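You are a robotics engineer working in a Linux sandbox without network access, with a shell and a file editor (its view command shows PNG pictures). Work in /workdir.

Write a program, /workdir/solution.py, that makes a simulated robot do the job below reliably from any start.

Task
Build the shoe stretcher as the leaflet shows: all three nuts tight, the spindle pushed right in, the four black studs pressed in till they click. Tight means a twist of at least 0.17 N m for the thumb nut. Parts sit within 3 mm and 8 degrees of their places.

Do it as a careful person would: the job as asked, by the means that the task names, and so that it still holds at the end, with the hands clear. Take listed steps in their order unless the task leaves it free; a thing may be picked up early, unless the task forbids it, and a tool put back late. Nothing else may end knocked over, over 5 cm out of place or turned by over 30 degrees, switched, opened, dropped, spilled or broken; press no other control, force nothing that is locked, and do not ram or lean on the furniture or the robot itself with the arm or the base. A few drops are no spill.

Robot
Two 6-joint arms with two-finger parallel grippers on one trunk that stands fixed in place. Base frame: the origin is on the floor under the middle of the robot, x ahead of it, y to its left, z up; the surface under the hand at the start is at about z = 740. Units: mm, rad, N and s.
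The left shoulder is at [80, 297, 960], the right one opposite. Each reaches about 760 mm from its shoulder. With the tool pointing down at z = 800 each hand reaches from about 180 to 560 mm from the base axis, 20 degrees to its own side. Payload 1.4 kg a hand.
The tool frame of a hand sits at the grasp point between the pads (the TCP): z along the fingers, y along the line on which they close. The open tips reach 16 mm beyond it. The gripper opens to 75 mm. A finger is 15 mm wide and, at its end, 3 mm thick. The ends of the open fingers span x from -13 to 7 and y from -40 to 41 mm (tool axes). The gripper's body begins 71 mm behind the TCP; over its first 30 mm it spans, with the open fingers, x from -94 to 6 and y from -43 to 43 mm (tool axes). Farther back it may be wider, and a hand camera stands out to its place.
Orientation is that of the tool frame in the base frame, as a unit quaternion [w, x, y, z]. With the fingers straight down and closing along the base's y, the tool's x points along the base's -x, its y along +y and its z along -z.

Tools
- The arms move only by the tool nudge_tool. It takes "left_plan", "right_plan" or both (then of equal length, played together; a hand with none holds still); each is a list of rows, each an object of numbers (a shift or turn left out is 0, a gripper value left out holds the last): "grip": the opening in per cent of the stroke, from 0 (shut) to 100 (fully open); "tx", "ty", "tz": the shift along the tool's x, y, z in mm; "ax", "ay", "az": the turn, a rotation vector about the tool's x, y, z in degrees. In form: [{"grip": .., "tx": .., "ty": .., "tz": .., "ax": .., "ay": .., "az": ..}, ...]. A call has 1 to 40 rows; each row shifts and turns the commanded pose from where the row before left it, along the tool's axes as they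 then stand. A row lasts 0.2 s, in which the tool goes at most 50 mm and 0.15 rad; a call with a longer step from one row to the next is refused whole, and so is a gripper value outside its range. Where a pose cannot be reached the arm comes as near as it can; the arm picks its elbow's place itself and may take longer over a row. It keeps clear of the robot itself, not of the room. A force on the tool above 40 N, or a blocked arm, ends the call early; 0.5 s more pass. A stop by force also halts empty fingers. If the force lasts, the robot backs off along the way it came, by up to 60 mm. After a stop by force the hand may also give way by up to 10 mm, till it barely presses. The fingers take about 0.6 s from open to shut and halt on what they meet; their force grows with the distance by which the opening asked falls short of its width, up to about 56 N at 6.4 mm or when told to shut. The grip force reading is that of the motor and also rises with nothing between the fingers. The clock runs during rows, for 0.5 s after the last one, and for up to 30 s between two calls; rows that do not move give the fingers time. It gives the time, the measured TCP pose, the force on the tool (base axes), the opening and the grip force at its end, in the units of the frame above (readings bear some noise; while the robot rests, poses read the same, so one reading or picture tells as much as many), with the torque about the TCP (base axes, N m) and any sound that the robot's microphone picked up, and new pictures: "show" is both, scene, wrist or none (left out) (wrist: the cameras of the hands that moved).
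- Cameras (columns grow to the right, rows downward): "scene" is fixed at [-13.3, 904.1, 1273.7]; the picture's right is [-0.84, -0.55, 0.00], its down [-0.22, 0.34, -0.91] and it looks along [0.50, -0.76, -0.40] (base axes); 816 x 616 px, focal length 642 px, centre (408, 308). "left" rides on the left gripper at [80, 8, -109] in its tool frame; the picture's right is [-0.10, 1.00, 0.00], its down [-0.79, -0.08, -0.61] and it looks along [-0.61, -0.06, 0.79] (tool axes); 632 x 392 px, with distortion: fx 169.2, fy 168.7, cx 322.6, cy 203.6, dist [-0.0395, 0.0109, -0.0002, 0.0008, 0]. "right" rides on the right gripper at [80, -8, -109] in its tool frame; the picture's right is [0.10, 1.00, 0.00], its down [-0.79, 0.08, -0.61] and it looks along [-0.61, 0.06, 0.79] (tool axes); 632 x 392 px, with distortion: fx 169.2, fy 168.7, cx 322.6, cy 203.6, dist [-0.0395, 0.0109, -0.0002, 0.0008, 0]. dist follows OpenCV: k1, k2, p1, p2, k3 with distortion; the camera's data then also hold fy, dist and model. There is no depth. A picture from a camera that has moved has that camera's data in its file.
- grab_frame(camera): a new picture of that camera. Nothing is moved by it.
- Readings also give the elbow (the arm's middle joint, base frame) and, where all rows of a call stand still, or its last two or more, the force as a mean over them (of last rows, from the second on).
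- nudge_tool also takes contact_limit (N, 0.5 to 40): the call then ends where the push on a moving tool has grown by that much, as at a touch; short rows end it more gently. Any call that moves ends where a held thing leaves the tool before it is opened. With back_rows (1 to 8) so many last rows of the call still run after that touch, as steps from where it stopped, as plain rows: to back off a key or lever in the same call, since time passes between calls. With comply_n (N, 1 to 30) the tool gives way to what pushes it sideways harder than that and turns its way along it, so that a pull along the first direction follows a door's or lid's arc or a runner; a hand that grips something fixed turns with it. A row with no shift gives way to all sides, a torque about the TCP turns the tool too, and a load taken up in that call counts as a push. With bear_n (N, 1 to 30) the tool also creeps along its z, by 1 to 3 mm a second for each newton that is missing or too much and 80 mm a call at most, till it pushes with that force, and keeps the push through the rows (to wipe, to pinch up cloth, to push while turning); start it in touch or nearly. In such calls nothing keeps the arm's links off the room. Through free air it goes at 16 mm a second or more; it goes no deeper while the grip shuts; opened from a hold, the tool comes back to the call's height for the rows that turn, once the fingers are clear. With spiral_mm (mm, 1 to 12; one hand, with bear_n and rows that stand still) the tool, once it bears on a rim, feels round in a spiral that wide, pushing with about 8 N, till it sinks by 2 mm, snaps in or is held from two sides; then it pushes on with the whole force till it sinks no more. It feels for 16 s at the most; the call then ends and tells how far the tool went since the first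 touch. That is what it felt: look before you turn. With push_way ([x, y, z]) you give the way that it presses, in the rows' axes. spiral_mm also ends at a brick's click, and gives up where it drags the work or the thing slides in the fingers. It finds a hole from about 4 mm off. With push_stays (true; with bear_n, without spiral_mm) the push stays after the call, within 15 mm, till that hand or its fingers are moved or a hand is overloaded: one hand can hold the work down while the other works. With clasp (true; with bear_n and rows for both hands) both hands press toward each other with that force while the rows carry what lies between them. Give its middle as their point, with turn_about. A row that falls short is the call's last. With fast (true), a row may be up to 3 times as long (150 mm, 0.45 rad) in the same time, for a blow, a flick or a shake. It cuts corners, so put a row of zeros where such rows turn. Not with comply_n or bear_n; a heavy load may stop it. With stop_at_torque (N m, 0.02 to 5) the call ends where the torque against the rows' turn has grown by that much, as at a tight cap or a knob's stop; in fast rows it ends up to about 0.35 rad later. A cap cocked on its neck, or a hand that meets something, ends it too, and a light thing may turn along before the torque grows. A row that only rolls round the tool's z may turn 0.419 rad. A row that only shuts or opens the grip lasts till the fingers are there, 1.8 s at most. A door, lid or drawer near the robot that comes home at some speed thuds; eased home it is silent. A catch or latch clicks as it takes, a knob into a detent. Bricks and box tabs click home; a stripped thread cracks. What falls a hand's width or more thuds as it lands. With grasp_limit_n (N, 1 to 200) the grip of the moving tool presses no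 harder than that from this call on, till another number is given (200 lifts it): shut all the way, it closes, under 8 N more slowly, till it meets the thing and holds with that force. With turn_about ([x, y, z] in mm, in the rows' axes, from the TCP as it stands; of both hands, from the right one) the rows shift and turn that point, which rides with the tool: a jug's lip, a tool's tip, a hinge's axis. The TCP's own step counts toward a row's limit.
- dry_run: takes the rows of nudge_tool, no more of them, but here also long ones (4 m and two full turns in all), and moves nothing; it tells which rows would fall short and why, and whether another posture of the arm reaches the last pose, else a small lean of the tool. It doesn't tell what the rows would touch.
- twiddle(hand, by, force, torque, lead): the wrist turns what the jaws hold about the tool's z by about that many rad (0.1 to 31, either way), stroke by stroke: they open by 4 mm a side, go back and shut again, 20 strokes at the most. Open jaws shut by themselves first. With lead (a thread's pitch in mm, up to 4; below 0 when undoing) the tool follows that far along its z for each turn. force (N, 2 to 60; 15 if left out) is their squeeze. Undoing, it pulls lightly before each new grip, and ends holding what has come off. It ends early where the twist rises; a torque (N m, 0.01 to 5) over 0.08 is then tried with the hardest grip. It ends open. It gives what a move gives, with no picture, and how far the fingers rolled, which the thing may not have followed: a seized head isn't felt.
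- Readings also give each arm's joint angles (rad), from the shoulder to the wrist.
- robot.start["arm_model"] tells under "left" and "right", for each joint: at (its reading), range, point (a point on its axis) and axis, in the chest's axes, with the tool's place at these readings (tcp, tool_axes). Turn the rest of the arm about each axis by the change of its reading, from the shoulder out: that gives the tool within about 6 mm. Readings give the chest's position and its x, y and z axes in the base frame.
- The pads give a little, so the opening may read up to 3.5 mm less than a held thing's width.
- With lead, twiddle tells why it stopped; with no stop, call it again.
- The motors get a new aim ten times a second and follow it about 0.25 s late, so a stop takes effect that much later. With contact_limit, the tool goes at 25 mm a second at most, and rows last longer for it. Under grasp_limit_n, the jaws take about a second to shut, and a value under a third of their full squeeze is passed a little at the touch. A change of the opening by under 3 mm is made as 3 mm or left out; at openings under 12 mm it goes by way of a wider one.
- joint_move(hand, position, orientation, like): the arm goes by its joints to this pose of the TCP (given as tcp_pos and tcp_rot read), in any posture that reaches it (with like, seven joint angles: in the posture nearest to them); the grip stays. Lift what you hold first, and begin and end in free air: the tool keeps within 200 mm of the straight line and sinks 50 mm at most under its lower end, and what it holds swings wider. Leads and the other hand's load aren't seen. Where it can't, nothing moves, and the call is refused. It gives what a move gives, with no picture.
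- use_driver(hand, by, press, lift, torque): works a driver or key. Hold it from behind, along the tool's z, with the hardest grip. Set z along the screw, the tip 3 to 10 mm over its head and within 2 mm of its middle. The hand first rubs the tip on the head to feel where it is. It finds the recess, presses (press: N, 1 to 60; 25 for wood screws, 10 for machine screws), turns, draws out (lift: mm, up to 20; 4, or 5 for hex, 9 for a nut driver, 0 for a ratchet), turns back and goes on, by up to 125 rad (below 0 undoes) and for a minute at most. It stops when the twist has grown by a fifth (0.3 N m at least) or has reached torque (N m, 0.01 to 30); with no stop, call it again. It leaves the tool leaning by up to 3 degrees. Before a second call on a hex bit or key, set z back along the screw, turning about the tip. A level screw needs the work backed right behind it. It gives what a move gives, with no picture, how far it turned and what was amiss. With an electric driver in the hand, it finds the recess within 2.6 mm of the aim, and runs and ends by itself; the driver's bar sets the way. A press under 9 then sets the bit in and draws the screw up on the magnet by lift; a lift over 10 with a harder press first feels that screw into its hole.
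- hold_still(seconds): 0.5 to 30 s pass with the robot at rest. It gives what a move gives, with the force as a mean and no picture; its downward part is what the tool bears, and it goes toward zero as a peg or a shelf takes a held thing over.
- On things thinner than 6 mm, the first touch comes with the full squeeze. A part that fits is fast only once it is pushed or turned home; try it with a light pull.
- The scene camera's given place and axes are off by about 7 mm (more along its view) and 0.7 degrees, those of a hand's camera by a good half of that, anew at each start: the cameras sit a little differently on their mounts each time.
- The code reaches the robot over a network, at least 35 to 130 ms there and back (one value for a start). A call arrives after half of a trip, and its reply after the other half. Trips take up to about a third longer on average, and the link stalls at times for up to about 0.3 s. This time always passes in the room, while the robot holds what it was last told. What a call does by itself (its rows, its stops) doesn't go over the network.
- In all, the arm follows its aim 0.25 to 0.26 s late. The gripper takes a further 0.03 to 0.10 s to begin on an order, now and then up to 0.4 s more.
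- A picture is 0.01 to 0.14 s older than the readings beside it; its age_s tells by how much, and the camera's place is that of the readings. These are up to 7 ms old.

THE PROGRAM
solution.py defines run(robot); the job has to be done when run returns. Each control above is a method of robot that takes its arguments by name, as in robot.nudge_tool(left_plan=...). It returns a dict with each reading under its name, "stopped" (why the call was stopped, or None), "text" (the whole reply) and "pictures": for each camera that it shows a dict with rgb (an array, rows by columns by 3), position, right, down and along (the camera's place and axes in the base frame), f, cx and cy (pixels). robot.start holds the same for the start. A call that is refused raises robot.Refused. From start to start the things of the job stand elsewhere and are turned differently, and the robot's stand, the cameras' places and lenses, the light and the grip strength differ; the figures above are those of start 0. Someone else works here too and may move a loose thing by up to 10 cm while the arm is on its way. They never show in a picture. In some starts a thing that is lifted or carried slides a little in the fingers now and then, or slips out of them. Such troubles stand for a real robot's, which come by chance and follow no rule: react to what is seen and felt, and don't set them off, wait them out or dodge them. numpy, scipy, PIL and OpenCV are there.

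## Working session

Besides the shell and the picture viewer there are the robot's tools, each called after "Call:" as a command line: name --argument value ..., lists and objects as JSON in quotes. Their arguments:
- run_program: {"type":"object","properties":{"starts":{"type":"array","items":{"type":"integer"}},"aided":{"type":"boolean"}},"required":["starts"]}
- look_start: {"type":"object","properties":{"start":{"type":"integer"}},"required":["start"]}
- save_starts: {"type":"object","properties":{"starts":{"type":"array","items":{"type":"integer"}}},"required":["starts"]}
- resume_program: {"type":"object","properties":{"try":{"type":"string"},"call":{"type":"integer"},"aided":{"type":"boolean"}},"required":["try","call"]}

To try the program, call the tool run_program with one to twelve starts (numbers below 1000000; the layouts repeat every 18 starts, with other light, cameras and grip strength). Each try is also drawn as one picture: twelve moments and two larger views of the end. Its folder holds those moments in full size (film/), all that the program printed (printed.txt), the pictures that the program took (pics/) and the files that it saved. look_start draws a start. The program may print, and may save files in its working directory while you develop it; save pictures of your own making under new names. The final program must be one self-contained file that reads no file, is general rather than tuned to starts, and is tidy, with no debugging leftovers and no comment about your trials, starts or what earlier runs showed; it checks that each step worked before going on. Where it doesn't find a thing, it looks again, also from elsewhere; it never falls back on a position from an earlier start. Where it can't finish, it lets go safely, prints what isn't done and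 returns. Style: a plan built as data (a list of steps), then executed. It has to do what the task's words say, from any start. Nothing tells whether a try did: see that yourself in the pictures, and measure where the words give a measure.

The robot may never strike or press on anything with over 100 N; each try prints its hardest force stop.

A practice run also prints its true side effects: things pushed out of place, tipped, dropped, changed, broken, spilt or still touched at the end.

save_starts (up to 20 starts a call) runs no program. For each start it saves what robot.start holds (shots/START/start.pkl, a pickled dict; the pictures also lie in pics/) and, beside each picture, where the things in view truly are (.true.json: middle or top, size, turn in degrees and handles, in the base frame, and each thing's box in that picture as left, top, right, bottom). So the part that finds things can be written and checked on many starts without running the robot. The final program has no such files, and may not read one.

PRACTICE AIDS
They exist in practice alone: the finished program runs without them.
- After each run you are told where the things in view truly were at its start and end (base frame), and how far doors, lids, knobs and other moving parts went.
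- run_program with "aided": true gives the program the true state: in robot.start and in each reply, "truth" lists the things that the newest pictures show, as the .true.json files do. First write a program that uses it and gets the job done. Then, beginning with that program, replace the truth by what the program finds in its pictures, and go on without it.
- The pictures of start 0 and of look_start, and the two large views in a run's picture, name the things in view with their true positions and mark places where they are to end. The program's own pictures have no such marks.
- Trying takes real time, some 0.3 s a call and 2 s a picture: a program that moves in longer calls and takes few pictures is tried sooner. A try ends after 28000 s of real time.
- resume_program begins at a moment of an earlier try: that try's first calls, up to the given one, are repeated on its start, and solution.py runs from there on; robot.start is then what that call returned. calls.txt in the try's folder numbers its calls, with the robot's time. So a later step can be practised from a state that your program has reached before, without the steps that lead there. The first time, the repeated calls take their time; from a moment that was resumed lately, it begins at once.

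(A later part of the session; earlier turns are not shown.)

View /workdir/w/a.png

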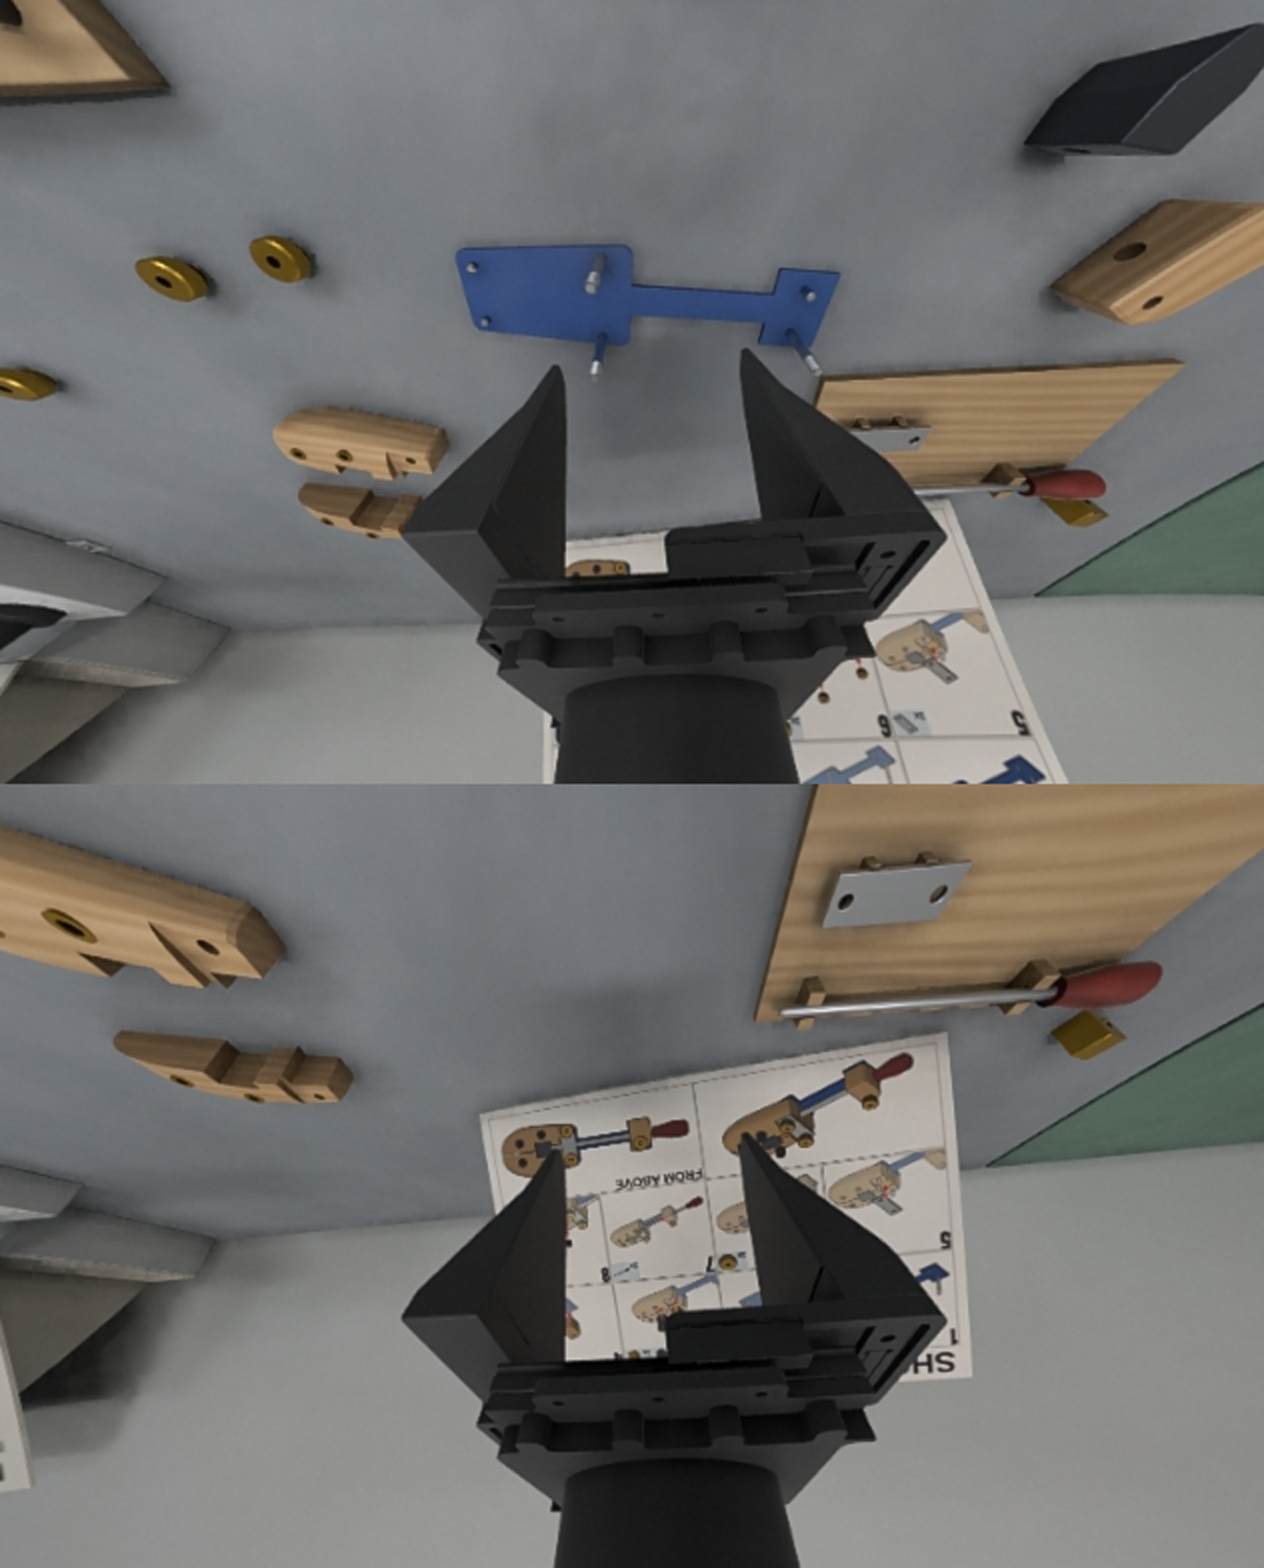

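```bash
cd /workdir; mkdir -p dev; cat > dev/kin0.py <<'EOF'
import pickle, numpy as np
from scipy.spatial.transform import Rotation as Rot
np.set_printoptions(precision=2,suppress=True,linewidth=170)
def q2R(q): return Rot.from_quat([q[1], q[2], q[3], q[0]]).as_matrix()
def fk(m,q):
    T=np.eye(4); pts=[]; axs=[]
    for i in range(7):
        a=np.array(m['axis'][i]); p=np.array(m['point'][i])
        pts.append(T[:3,:3]@p+T[:3,3]); axs.append(T[:3,:3]@a)
        if not a.any(): continue
        R=Rot.from_rotvec(a/np.linalg.norm(a)*(q[i]-m['at'][i])).as_matrix()
        J=np.eye(4); J[:3,:3]=R; J[:3,3]=p-R@p
        T=T@J
    return T[:3,:3]@np.array(m['tcp'])+T[:3,3], T[:3,:3]@np.array(m['tool_axes']).T, np.array(pts), np.array(axs)
for s in [0,3,7]:
    d=pickle.load(open(f'shots/{s}/start.pkl','rb'))
    for h in ['left','right']:
        p,R,pts,axs=fk(d['arm_model'][h],[0,0,0,np.pi/2,np.pi/2,np.pi/2,0])
        print(s,h,p,R.ravel()); 
        if s==0: print(np.hstack([pts,axs]))
d=pickle.load(open('shots/0/start.pkl','rb'))
for r in pickle.load(open('runs/002_start0/log.pkl','rb')):
    p,R,_,_=fk(d['arm_model']['left'],r['left_joint angles'])
    print(p+[0,0,960]-r['left_tcp_pos'],np.degrees(Rot.from_matrix(R@q2R(r['left_tcp_rot']).T).as_rotvec()))
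EOF
python3 dev/kin0.py
```

```text
0 left [281.   300.01  83.65] [-1.  0.  0.  0.  1. -0. -0.  0. -1.]
[[ 60.   300.   -40.9    0.     0.    -1.  ]
 [ 80.01 299.97  -0.    -0.     1.     0.  ]
 [ 80.01 299.97  -0.     0.     0.     0.  ]
 [ 80.   299.98 264.03  -0.     1.     0.  ]
 [325.01 299.96 324.03  -0.     1.     0.  ]
 [364.49 300.05 249.99   1.     0.     0.  ]
 [324.94 300.03 214.73  -0.     0.     1.  ]]
0 right [ 280.96 -300.03   83.73] [-1.  0.  0.  0.  1.  0. -0.  0. -1.]
[[  60.   -300.    -40.9     0.      0.      1.  ]
 [  79.94 -299.95    0.      0.      1.      0.  ]
 [  79.94 -299.95    0.      0.      0.      0.  ]
 [  79.98 -299.97  264.05    0.      1.     -0.  ]
 [ 325.   -300.    324.08    0.      1.      0.  ]
 [ 364.46 -300.08  250.01   -1.      0.     -0.  ]
 [ 324.98 -300.01  214.77    0.      0.     -1.  ]]
3 left [281.07 300.01  83.69] [-1. -0.  0. -0.  1.  0. -0.  0. -1.]
3 right [ 280.91 -299.98   83.68] [-1. -0. -0. -0.  1.  0. -0.  0. -1.]
7 left [281.05 299.98  83.65] [-1.  0. -0.  0.  1. -0.  0. -0. -1.]
7 right [ 281.03 -299.96   83.73] [-1.  0.  0. -0.  1. -0. -0. -0. -1.]
[-0.07 -0.15 -0.07] [-0.    0.07 -0.  ]
[ 0.17  0.26 -0.47] [-0.02  0.13 -0.  ]
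[ 0.17  0.26 -0.47] [-0.02  0.13 -0.  ]
[-0.37  0.23  0.23] [ 0.04  0.05 -0.  ]
[0.04 0.53 0.08] [ 0.15 -0.04 -0.  ]
[ 0.21  0.25 -0.13] [-0.02  0.01 -0.  ]
[ 0.06 -0.52 -0.01] [-0.01 -0.02 -0.05]
[-0.05 -0.21  0.02] [ 0.08 -0.02 -0.02]
```

```bash
cd /workdir; cat > dev/xlib.py <<'EOF'
import numpy as np, pickle, time, os
from scipy.spatial.transform import Rotation as Rot
np.set_printoptions(precision=2,suppress=True,linewidth=170)
def q2R(q): return Rot.from_quat([q[1], q[2], q[3], q[0]]).as_matrix()
def R2q(R):
    x, y, z, w = Rot.from_matrix(R).as_quat(); return [float(w), float(x), float(y), float(z)]
def Rx(a): c,s=np.cos(a),np.sin(a); return np.array([[1,0,0],[0,c,-s],[0,s,c]])
def Ry(a): c,s=np.cos(a),np.sin(a); return np.array([[c,0,s],[0,1,0],[-s,0,c]])
def Rz(a): c,s=np.cos(a),np.sin(a); return np.array([[c,-s,0],[s,c,0],[0,0,1]])
rad=np.radians; deg=np.degrees
DOWN = np.diag([-1., 1., -1.])
def down(yaw, tilt=0, side=0): return Rz(rad(yaw))@Ry(-rad(tilt))@Rx(rad(side))@DOWN
SIDE={'left':1,'right':-1}
LO=np.array([-2.583,-1.536,0.035,-1.536,-1.536,-2.059]); HI=np.array([2.583,2.059,3.054,1.536,1.536,2.059])
def fk(h,q):
    # q: base yaw(+z), shoulder, elbow, wrist pitch, wrist side (0 = straight), roll(+z up)
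    R=Rz(q[0]); p=np.array([60,300*SIDE[h],960.])+R@[20,0,0]
    R=R@Ry(q[1]); p=p+R@[0,0,264]
    R=R@Ry(q[2]-np.pi/2); p=p+R@[245,0,60]
    R=R@Ry(q[3]-np.pi/2); p=p+R@[0,0,-74]
    R=R@Rx(q[4])@Rz(q[5]); p=p+R@[-44,0,-166.3]
    return p,R@DOWN
def fromread(h,j):
    s=SIDE[h]; return np.array([-s*j[0],j[1],j[3],j[4],s*(j[5]-np.pi/2),s*j[6]])
def ik(h,p,R):
    M=R@DOWN; W=p-M@[-44,0,-166.3]-[60,300*SIDE[h],960.]
    q0=np.arctan2(W[1],W[0]); N=Rz(-q0)@M
    q4=np.arcsin(np.clip(-N[1,2],-1,1)); phi=np.arctan2(N[0,2],N[2,2]); q5=np.arctan2(N[1,0],N[1,1])
    r=np.hypot(W[0],W[1])-20+74*np.sin(phi); z=W[2]+74*np.cos(phi)
    L1,L2=264.,np.hypot(245,60); d=np.hypot(r,z)
    c=(d*d-L1*L1-L2*L2)/(2*L1*L2)
    if abs(c)>1: return None
    b=np.arccos(c); q1=np.arctan2(r,z)-np.arctan2(L2*np.sin(b),L1+L2*np.cos(b))
    q2=b+np.arctan2(60,245); q3=phi-q1-q2+np.pi
    return np.array([q0,q1,q2,q3,q4,q5])
def ok(h,p,R,m=0.03):
    q=ik(h,np.array(p,float),R); return q is not None and (q>LO+m).all() and (q<HI-m).all() and q[2]>0.45
class X:
    def __init__(s,robot):
        s.r=robot; s.last=robot.start; s.log=[]; s.truth={}
        s.cmd={h:s.pose(h) for h in SIDE}
        s.note(robot.start,'start')
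    def pose(s,h): return np.array(s.last[h+'_tcp_pos']),q2R(s.last[h+'_tcp_rot'])
    def note(s,r,tag):
        if 'left_tcp_pos' in r: s.last=r
        d=dict(r); d['tag']=tag; d['cmd']=dict(s.cmd); s.log.append(d)
        return r
    def save(s): pickle.dump(s.log,open('log.pkl','wb'))
    def rows(s,h,p1,R1,step=40,turn=0.13,n=None):
        p0,R0=s.cmd[h]; rv=Rot.from_matrix(R0.T@R1).as_rotvec()
        n=n or int(max(1,np.ceil(np.linalg.norm(p1-p0)/step),np.ceil(np.linalg.norm(rv)/turn)))
        out=[]; R=R0
        for i in range(n):
            d=R.T@(p1-p0)/n; a=deg(rv/n)
            out.append({k:float(v) for k,v in zip(['tx','ty','tz','ax','ay','az'],[*d,*a])})
            R=R@Rot.from_rotvec(rv/n).as_matrix()
        return out
    def go(s,h,p,R,show=None,tag='',step=40,grip=None,quiet=False,wait=0,**kw):
        p=np.array(p,float)
        if not ok(h,p,R,0.0): print('UNREACH',tag,p); return None
        rows=s.rows(h,p,R,step)
        if grip is not None: rows[0]['grip']=grip
        rows+=[{'tx':0.0}]*wait
        if show: kw['show']=show
        r=s.r.nudge_tool(**{h+'_plan':rows},**kw)
        s.cmd[h]=(p,R); s.note(r,tag)
        pp,RR=s.pose(h)
        if r['stopped'] or 'out of reach' in r['text']: s.cmd[h]=(pp,RR); print('STOP',r['stopped'],[l for l in r['text'].split('\n') if 'reach' in l])
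        if not quiet: print(len(s.log)-1,tag,h,p,'err',pp-p,deg(Rot.from_matrix(RR@R.T).as_rotvec()),r[h+'_force'],r[h+'_gripper_width'],extra(r))
        return r
    def grip(s,h,g,show=None,tag='grip',**kw):
        if show: kw['show']=show
        r=s.r.nudge_tool(**{h+'_plan':[{'grip':g}]},**kw); s.note(r,tag)
        print(len(s.log)-1,tag,h,g,r[h+'_gripper_width'],r[h+'_gripper_force'],r[h+'_force'],r['stopped'],extra(r))
        return r
    def snap(s,cam,tag='snap'):
        r=s.r.grab_frame(camera=cam); d=dict(s.last); d.update(r); s.note(d,tag); return d
def extra(r):
    return [l for l in r['text'].split('\n') if not any(l.startswith(k) for k in ['t:','left_','right_','chest','left joints allow','right joints allow'])]
def thing(r,name):
    return [t for t in r['truth'] if t['name']==name]
EOF
python3 - <<'EOF'
import sys; sys.path.insert(0,'/workdir/dev')
from xlib import *
for r in pickle.load(open('/workdir/runs/002_start0/log.pkl','rb'))[::3]:
  for h in SIDE:
    q=fromread(h,r[h+'_joint angles']); p,R=fk(h,q)
    print(p-r[h+'_tcp_pos'],deg(Rot.from_matrix(R@q2R(r[h+'_tcp_rot']).T).as_rotvec()),ik(h,p,R)-q)
EOF
cat > solution.py <<'EOF'
import sys; sys.path.insert(0,'/workdir/dev')
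from xlib import *
def run(robot):
    x=X(robot)
    def view(h,tgt,yaw,tilt,clear,ahead,tag,side=0):
        R=down(yaw,tilt,side)
        pts=np.array([[0,40,16],[0,-40,16],[95,8,-109],[95,8,-90]])@R.T
        z=clear-pts[:,2].min()
        cam=R@[80,8*SIDE[h],-109]
        xy=np.array(tgt[:2])-Rz(rad(yaw))[:2,0]*ahead-cam[:2]
        x.go(h,[xy[0],xy[1],z],R,show='wrist',tag=tag)
    x.go('right',[280,-330,960],down(0))
    x.go('left',[330,200,900],down(0),show='wrist')
    for yaw in (0,-70,60):
        view('left',(252,250),yaw,0,800,15,'wedge')
    for yaw,t in ((0,30),(-70,30),(-110,30),(70,30)):
        view('left',(307,354),yaw,t,795,45,'heel')
    for yaw in (0,-70,60):
        view('left',(307,354),yaw,0,795,15,'heel')
    for yaw,t in ((-70,30),(-110,30),(60,30)):
        view('left',(252,250),yaw,t,800,45,'wedge')
    view('left',(412,89),-20,0,790,15,'link')
    view('left',(412,89),-20,25,790,35,'link')
    view('left',(412,89),-90,25,790,35,'link')
    view('left',(450,260),0,25,795,35,'spindle')
    view('left',(450,260),0,0,795,15,'spindle')
    view('left',(475,90),0,25,795,35,'spindle')
    view('left',(231,43),-50,0,800,15,'bearing')
    view('left',(231,43),-90,25,800,40,'bearing')
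    view('left',(231,43),-20,25,800,40,'bearing')
    view('left',(317,-83),-55,0,812,10,'frame')
    view('left',(317,-83),-55,25,812,45,'frame')
    view('left',(317,-83),-130,0,812,10,'frame')
    view('left',(390,-30),-55,25,812,35,'frame')
    x.go('left',[300,300,950],down(0))
    view('right',(317,-83),35,0,812,10,'frame')
    view('right',(317,-83),125,0,812,10,'frame')
    view('right',(270,-115),125,20,812,30,'frame')
    view('right',(270,-115),35,25,812,35,'frame')
    for yaw,t in ((0,0),(0,25),(90,0),(90,25),(-90,0),(-90,25)):
        view('right',(430,-285),yaw,t,798,10+t,'toes')
    view('right',(398,-293),0,30,798,40,'toes')
    view('right',(466,-279),0,30,798,40,'toes')
    view('right',(333,-230),0,0,798,10,'nuts')
    view('right',(333,-230),0,35,798,60,'nuts')
    view('right',(221,-281),60,0,790,10,'studs')
    view('right',(221,-281),90,30,790,50,'studs')
    x.go('right',[280,-330,960],down(0))
    x.go('left',[400,100,950],down(0,30),show='wrist')
    print(thing(x.last,'leaflet'))
    x.save()
EOF
```

```text
[-0.09 -0.17 -0.02] [-0.    0.07  0.  ] [ 0.  0. -0.  0. -0.  0.]
[-0.37 -0.11  0.14] [-0.09  0.06  0.11] [-0. -0. -0.  0.  0.  0.]
[-0.4   0.21  0.3 ] [0.04 0.05 0.  ] [ 0.  0. -0.  0. -0.  0.]
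[-0.5  -0.48  0.14] [-0.09  0.06 -0.  ] [-0.  0. -0.  0.  0.  0.]
[-0.02 -0.54  0.05] [-0.01 -0.02 -0.05] [ 0. -0.  0. -0.  0.  0.]
[-0.27 -0.11  0.14] [-0.09  0.06  0.11] [-0. -0. -0.  0.  0.  0.]
```

Call:
run_program --starts '[2]' --aided true

```text
start 2: the program ran to its end; ended at 112 s after 45 calls; force stops 0; side effects: none; picture: runs/003_start2/film.png
truly, at the start (base frame, mm): stretcher frame middle [317.0, -83.0, 766.0], turned -145.0 degrees; left toe block middle [466.0, -279.0, 758.0], turned -94.0 degrees; right toe block middle [398.0, -293.0, 758.0], turned -94.0 degrees; brass bearing middle [231.0, 43.0, 755.0], turned -143.0 degrees; wedge middle [252.0, 250.0, 760.0], turned 16.0 degrees; heel block middle [307.0, 354.0, 757.0], turned -64.0 degrees; link plate middle [412.0, 89.0, 760.0], turned 7.0 degrees; spindle middle [463.0, 175.0, 764.0], turned -83.0 degrees; pressure stud middle [199.0, -232.0, 758.0], turned -66.0 degrees; pressure stud middle [214.0, -265.0, 758.0], turned -66.0 degrees; pressure stud middle [228.0, -298.0, 758.0], turned -66.0 degrees; pressure stud middle [243.0, -330.0, 758.0], turned -66.0 degrees; thumb nut middle [329.0, -205.0, 747.0], turned -92.0 degrees; thumb nut middle [337.0, -253.0, 747.0], turned -27.0 degrees; thumb nut middle [332.0, -363.0, 747.0], turned -6.0 degrees; plug block middle [221.0, -281.0, 747.0], turned -66.0 degrees
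truly, at the end (base frame, mm): stretcher frame middle [317.0, -83.0, 766.0], turned -145.0 degrees; left toe block middle [466.0, -279.0, 758.0], turned -94.0 degrees; right toe block middle [398.0, -293.0, 758.0], turned -94.0 degrees; brass bearing middle [231.0, 43.0, 755.0], turned -143.0 degrees; wedge middle [252.0, 250.0, 760.0], turned 16.0 degrees; heel block middle [307.0, 354.0, 757.0], turned -64.0 degrees; link plate middle [412.0, 89.0, 760.0], turned 7.0 degrees; spindle middle [463.0, 175.0, 764.0], turned -83.0 degrees; pressure stud middle [199.0, -232.0, 758.0], turned -66.0 degrees; pressure stud middle [214.0, -265.0, 758.0], turned -66.0 degrees; pressure stud middle [228.0, -298.0, 758.0], turned -66.0 degrees; pressure stud middle [243.0, -330.0, 758.0], turned -66.0 degrees; thumb nut middle [329.0, -205.0, 747.0], turned -92.0 degrees; thumb nut middle [337.0, -253.0, 747.0], turned -27.0 degrees; thumb nut middle [332.0, -363.0, 747.0], turned -6.0 degrees; spindle board middle [420.0, 161.0, 753.0], turned -83.0 degrees
.49] [-3.4, -0.1, -0.8] 75.1 []
28 frame right [369.75 -36.3  828.  ] err [-2.35 -0.3   0.9 ] [ 0.07  0.14 -0.31] [-5.0, -3.5, -0.8] 75.1 []
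29 frame right [270.3  -30.25 828.  ] err [ 0.1  -0.15 -1.9 ] [-0.35  0.31 -0.18] [0.1, -0.6, 1.0] 75.1 []
STOP None ["right hand out of reach, approached as far as the arm can: row 3 (row 3: the arm would meet the robot's body; short by 5.0 mm and 0.035 rad)"]
30 frame right [216.15 -52.04 827.04] err [ 4.85  2.24 -0.64] [-1.56 -1.15 -0.11] [1.6, 1.1, -0.9] 75.1 ["right hand out of reach, approached as far as the arm can: row 3 (row 3: the arm would meet the robot's body; short by 5.0 mm and 0.035 rad)"]
31 frame right [333.87 -60.51 826.5 ] err [-1.07  0.51  1.4 ] [0.44 0.3  0.28] [1.0, 1.1, 0.5] 75.1 []
32 toes right [ 500. -277.  814.] err [-3.7  1.9 -0.1] [0.34 0.   0.11] [-4.6, 0.8, 0.1] 75.1 []
33 toes right [ 513.57 -277.    812.5 ] err [-2.17 -0.3  -3.7 ] [ 0.47  0.63 -0.01] [-2.7, -0.6, 0.0] 75.1 []
34 toes right [ 422. -215.  814.] err [-0.2  0.6 -2.5] [ 0.49  0.32 -0.49] [1.7, 0.2, 0.3] 75.1 []
35 toes right [ 422.   -201.43  812.5 ] err [-2.4   0.73 -2.3 ] [0.07 0.41 0.01] [2.0, 0.6, 0.7] 75.1 []
36 toes right [ 438. -355.  814.] err [-1.2 -0.1 -0.2] [0.16 0.   0.32] [-3.5, 1.0, 0.3] 75.1 []
37 toes right [ 438.   -368.57  812.5 ] err [-1.3  -0.23 -2.1 ] [ 0.35  0.47 -0.11] [-0.2, 0.3, 0.0] 75.1 []
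38 toes right [ 481.78 -285.    811.86] err [-0.78  0.5   0.54] [ 0.34 -0.16 -0.38] [1.0, 0.7, 0.2] 75.1 []
39 toes right [ 549.78 -271.    811.86] err [-2.98 -1.4   2.04] [ 0.39  0.2  -0.13] [-5.2, -0.6, 1.0] 75.1 []
40 nuts right [ 403. -222.  814.] err [-1.  -0.3 -0.7] [0.11 0.46 0.23] [-0.3, -0.4, -1.3] 75.1 []
41 nuts right [ 401.05 -222.    811.11] err [-0.05  0.3  -0.71] [0.58 0.56 0.06] [2.2, 0.7, -0.7] 75.1 []
42 studs right [ 249.07 -216.38  806.  ] err [1.33 0.58 2.7 ] [ 0.58 -0.32 -0.25] [-0.7, 0.6, 0.0] 75.1 []
STOP None ["right hand out of reach, approached as far as the arm can: row 4 (row 4: the arm would meet the robot's body; short by 4.0 mm and 0.07 rad)"]
43 studs right [ 213.   -207.22  803.86] err [15.   -3.78  1.44] [-12.91   3.71 -12.58] [1.4, 0.9, -0.7] 75.1 ["right hand out of reach, approached as far as the arm can: row 4 (row 4: the arm would meet the robot's body; short by 4.0 mm and 0.07 rad)"]
44  right [ 280. -330.  960.] err [-1.1  0.9 -1.2] [ 0.23 -0.34  0.11] [-0.5, -0.3, 0.2] 75.1 []
45  left [400. 100. 950.] err [ 3.5  5.3 -0.3] [0.07 0.34 1.08] [-2.7, 0.9, -0.4] 75.1 []
[]
```

```bash
cd /workdir; cut -c1-150 runs/003_start2/printed.txt | head -32; cat > dev/view.py <<'EOF'
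import sys; sys.path.insert(0,'/workdir/dev')
from xlib import *
import cv2
def K(p): return np.array([[p['f'],0,p['cx']],[0,p.get('fy',p['f']),p['cy']],[0,0,1]])
def proj(p,P,Rc=None,pos=None):
    Rc=np.array([p['right'],p['down'],p['along']]) if Rc is None else Rc
    pos=p['position'] if pos is None else pos
    c=(np.atleast_2d(P)-pos)@Rc.T
    x,y=c[:,0]/c[:,2],c[:,1]/c[:,2]
    if 'dist' in p:
        k1,k2,p1,p2,_=p['dist']; r2=x*x+y*y; k=1+k1*r2+k2*r2*r2
        x,y=x*k+2*p1*x*y+p2*(r2+2*x*x),y*k+p1*(r2+2*y*y)+2*p2*x*y
    return np.stack([p['f']*x+p['cx'],p.get('fy',p['f'])*y+p['cy']],1)
def lookat(p,tgt,half=45,n=400,Rc=None,pos=None):
    # virtual pinhole looking at tgt, upright
    pos=p['position'] if pos is None else pos
    z=np.array(tgt,float)-pos; d=np.linalg.norm(z); z/=d
    x=np.cross(z,[0,0,1.]); x/=np.linalg.norm(x); y=np.cross(z,x)
    g=np.linspace(-half,half,n); u,v=np.meshgrid(g,g)
    P=np.array(tgt)+u[...,None]*x+v[...,None]*y
    m=proj(p,P.reshape(-1,3),Rc,pos).reshape(n,n,2).astype(np.float32)
    return cv2.remap(np.ascontiguousarray(p['rgb'][...,::-1]),m[...,0],m[...,1],cv2.INTER_CUBIC)
def sheet(ims,cols,name):
    h=max(i.shape[0] for i in ims); w=max(i.shape[1] for i in ims)
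    ims=[np.pad(i,((0,h-i.shape[0]),(0,w-i.shape[1]),(0,0))) for i in ims]
    while len(ims)%cols: ims.append(np.zeros_like(ims[0]))
    cv2.imwrite(name,np.vstack([np.hstack(ims[i:i+cols]) for i in range(0,len(ims),cols)]))
def label(im,t):
    cv2.putText(im,str(t),(4,18),0,0.6,(0,0,255),2); return im
EOF
python3 - <<'EOF'
import sys; sys.path.insert(0,'/workdir/dev')
from view import *
L=pickle.load(open('/workdir/runs/003_start2/log.pkl','rb'))
T={'wedge':((252,250,760),45),'heel':((307,354,757),50),'link':((412,89,760),50),'bearing':((231,43,755),40)}
ims=[]
for i,r in enumerate(L):
    if r['tag'] in T and r.get('pictures'):
        p=list(r['pictures'].values())[0]
        ims.append(label(lookat(p,T[r['tag']][0],T[r['tag']][1],320),i))
sheet(ims,5,'/workdir/w/a.png')
ims=[]
for i,r in enumerate(L):
    if r['tag'] in ['toes'] and r.get('pictures'):
        p=list(r['pictures'].values())[0]
        ims.append(label(lookat(p,(430,-285,760),95,520),i))
sheet(ims,3,'/workdir/w/b.png')
EOF
```

```text
1  right [ 280. -330.  960.] err [ 0.3 -1.6  0.5] [-0.34 -0.23 -0.23] [0.0, 0.6, 0.8] 75.1 []
2  left [330. 200. 900.] err [1.5 0.3 0.6] [ 0.46 -0.34  0.  ] [-3.1, 1.2, -0.9] 75.1 []
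3 wedge left [317. 242. 816.] err [ 3.2 -0.3  0.4] [ 0.23 -0.23  0.  ] [-0.3, -1.0, 1.9] 75.1 []
4 wedge left [266.71 186.18 816.  ] err [-0.91  0.02 -1.2 ] [0.32 0.06 0.36] [1.7, -1.1, -0.6] 75.1 []
5 wedge left [291.43 302.29 816.  ] err [-0.13 -1.09 -0.8 ] [ 0.26  0.02 -0.1 ] [1.8, -0.8, 0.1] 75.1 []
6 heel left [385.78 346.   808.86] err [ 0.42 -0.3   0.84] [ 0.22 -0.16  0.06] [2.6, -0.2, -0.8] 75.1 []
7 heel left [326.43 277.23 808.86] err [0.57 0.97 1.74] [0.09 0.14 0.29] [-0.1, 1.4, 1.3] 75.1 []
UNREACH heel [272.54 282.71 808.86]
8 heel left [341.46 425.29 808.86] err [-0.56  0.01  1.24] [ 0.03 -0.08 -0.17] [0.2, -0.4, -1.3] 75.1 []
9 heel left [372. 346. 811.] err [0.  1.4 0.8] [ 0.34 -0.11  0.34] [-1.2, 0.3, 1.4] 75.1 []
10 heel left [321.71 290.18 811.  ] err [-0.41  0.02 -0.1 ] [ 0.01  0.41 -0.05] [-1.3, 0.6, 0.1] 75.1 []
11 heel left [346.43 406.29 811.  ] err [ 0.47 -0.59 -0.4 ] [ 0.16 -0.04 -0.41] [-0.9, -0.9, 1.2] 75.1 []
12 wedge left [271.43 173.23 813.86] err [-0.13 -0.63  0.34] [0.29 0.44 0.3 ] [0.2, 0.6, -1.7] 75.1 []
13 wedge left [217.54 178.71 813.86] err [ 2.66  0.49 -0.16] [ 0.19 -0.01  1.54] [0.9, -1.2, 0.4] 75.1 []
14 wedge left [298.32 314.23 813.86] err [-1.62  0.17  1.34] [ 0.12 -0.1   1.14] [-2.3, -0.3, 0.5] 75.1 []
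15 link left [470.34  59.25 806.  ] err [4.56 7.25 0.9 ] [-0.04 -0.23  1.7 ] [-6.8, 4.4, 0.2] 75.1 []
16 link left [487.79  52.9  804.5 ] err [ 4.51  6.7  -2.9 ] [0.14 0.54 1.74] [4.5, -2.9, -1.0] 75.1 []
17 link left [404.     5.43 804.5 ] err [ 6.9   5.87 -0.8 ] [0.35 0.19 1.62] [-3.9, 2.6, -0.2] 75.1 []
18 spindle left [533.57 252.   809.5 ] err [0.93 6.8  2.  ] [-0.11 -0.07  1.03] [0.4, 0.3, 0.0] 75.1 []
19 spindle left [515. 252. 811.] err [-0.7  6.2  2.3] [ 0.34 -0.11  1.38] [-4.6, -0.5, -0.5] 75.1 []
20 spindle left [558.57  82.   809.5 ] err [3.03 6.2  1.5 ] [0.06 0.04 1.31] [-6.0, 3.5, 1.6] 75.1 []
21 bearing left [266.65 -11.94 816.  ] err [ 8.15 -0.86  2.9 ] [0.41 0.06 1.48] [-1.6, 2.6, -0.8] 75.1 []
22 bearing left [223.   -35.57 814.5 ] err [ 7.2  -0.13 -0.6 ] [0.33 0.49 1.47] [0.5, -1.0, -1.1] 75.1 []
23 bearing left [302.1    8.61 814.5 ] err [4.4  0.39 1.  ] [-0.15 -0.03  0.99] [-0.2, 0.4, 0.2] 75.1 []
UNREACH frame [ 350.6  -144.93  828.  ]
24 frame left [ 352.64 -147.85  826.5 ] err [11.06  2.95  2.9 ] [-0.08 -0.17  1.68] [2.4, -3.3, -0.5] 75.1 []
25 frame left [ 265.88 -131.48  828.  ] err [9.92 2.28 1.2 ] [0.06 0.41 1.44] [-2.1, 3.9, -0.7] 75.1 []
26 frame left [ 431.38 -103.05  826.5 ] err [ 7.22  3.75 -0.5 ] [0.18 0.3  1.05] [-1.5, 2.1, -0.9] 75.1 []
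27  left [300. 300. 950.] err [-0.9  2.2 -0.2] [0.   0.57 1.49] [-3.4, -0.1, -0.8] 75.1 []
28 frame right [369.75 -36.3  828.  ] err [-2.35 -0.3   0.9 ] [ 0.07  0.14 -0.31] [-5.0, -3.5, -0.8] 75.1 []
29 frame right [270.3  -30.25 828.  ] err [ 0.1  -0.15 -1.9 ] [-0.35  0.31 -0.18] [0.1, -0.6, 1.0] 75.1 []
STOP None ["right hand out of reach, approached as far as the arm can: row 3 (row 3: the arm would meet the robot's body; short by 5.0 mm and 0.035 ra
```

View /workdir/w/a.png

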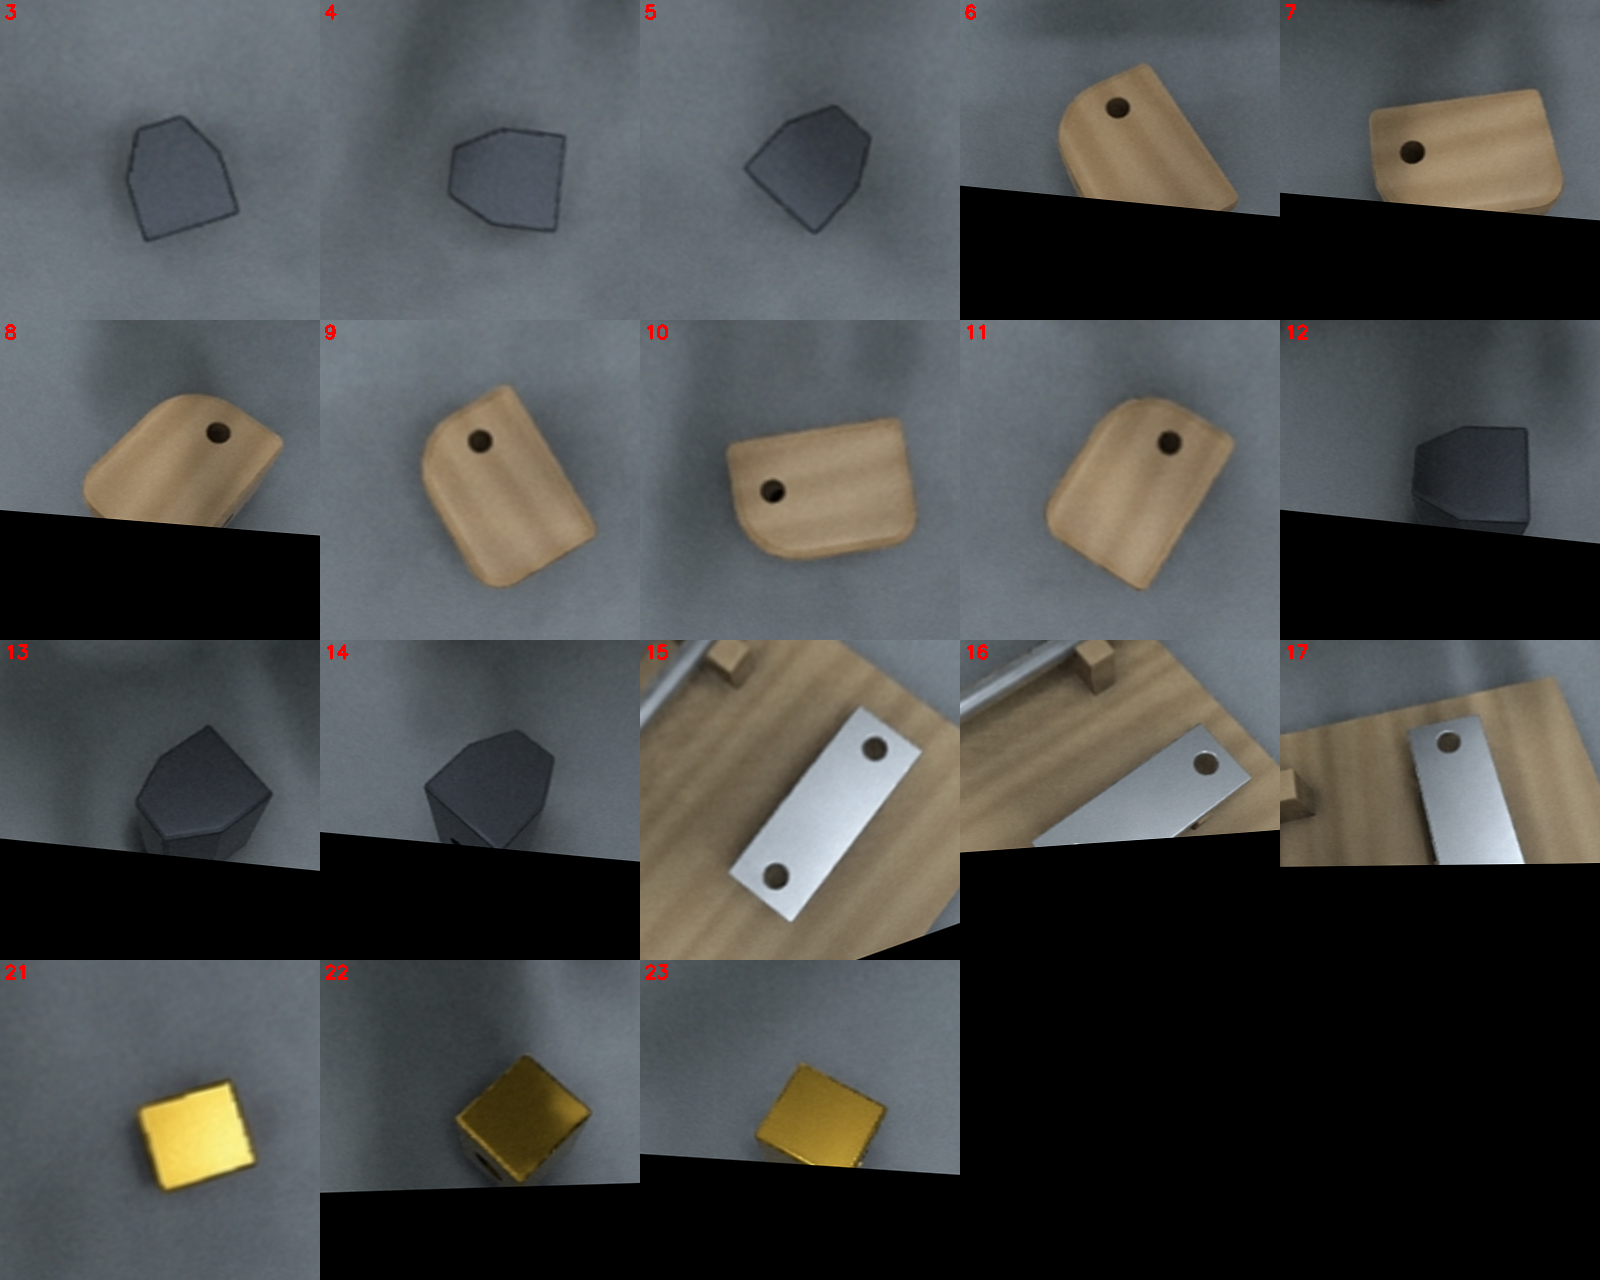

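View /workdir/w/b.png

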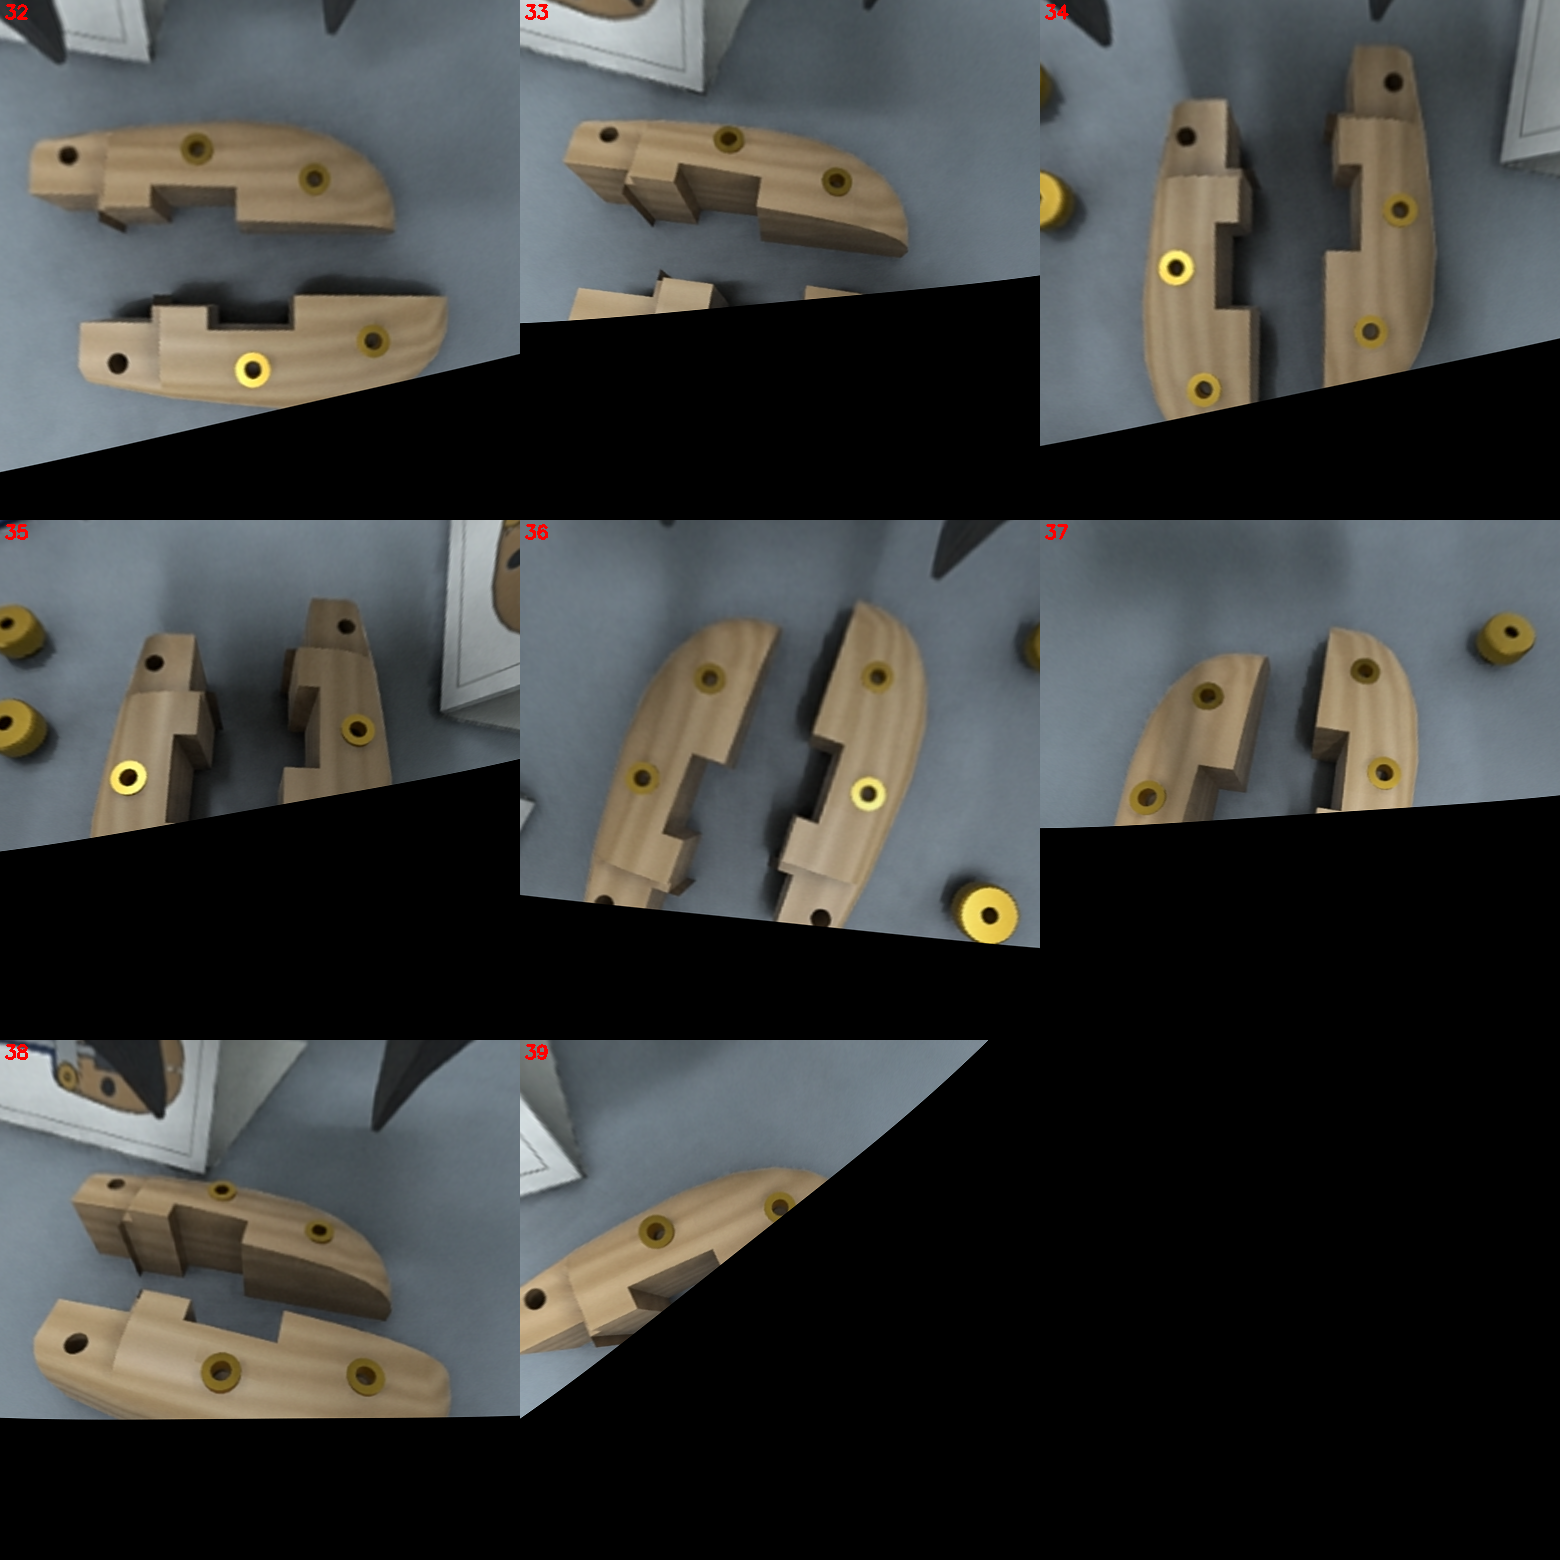

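```bash
cd /workdir; python3 - <<'EOF'
import sys; sys.path.insert(0,'/workdir/dev')
from view import *
L=pickle.load(open('/workdir/runs/003_start2/log.pkl','rb'))
ims=[]
for i,t,hf in [(28,(317,-83,750),125),(24,(317,-83,750),125),(29,(317,-83,750),125),(26,(392,-30,760),55),(31,(300,-95,760),70),(41,(333,-230,747),50),(18,(452,265,760),70),(20,(475,90,760),60),(42,(221,-281,760),80)]:
    p=list(L[i]['pictures'].values())[0]
    ims.append(label(lookat(p,t,hf,500),i))
sheet(ims,3,'/workdir/w/a.png')
EOF
```

```text
(no output)
```

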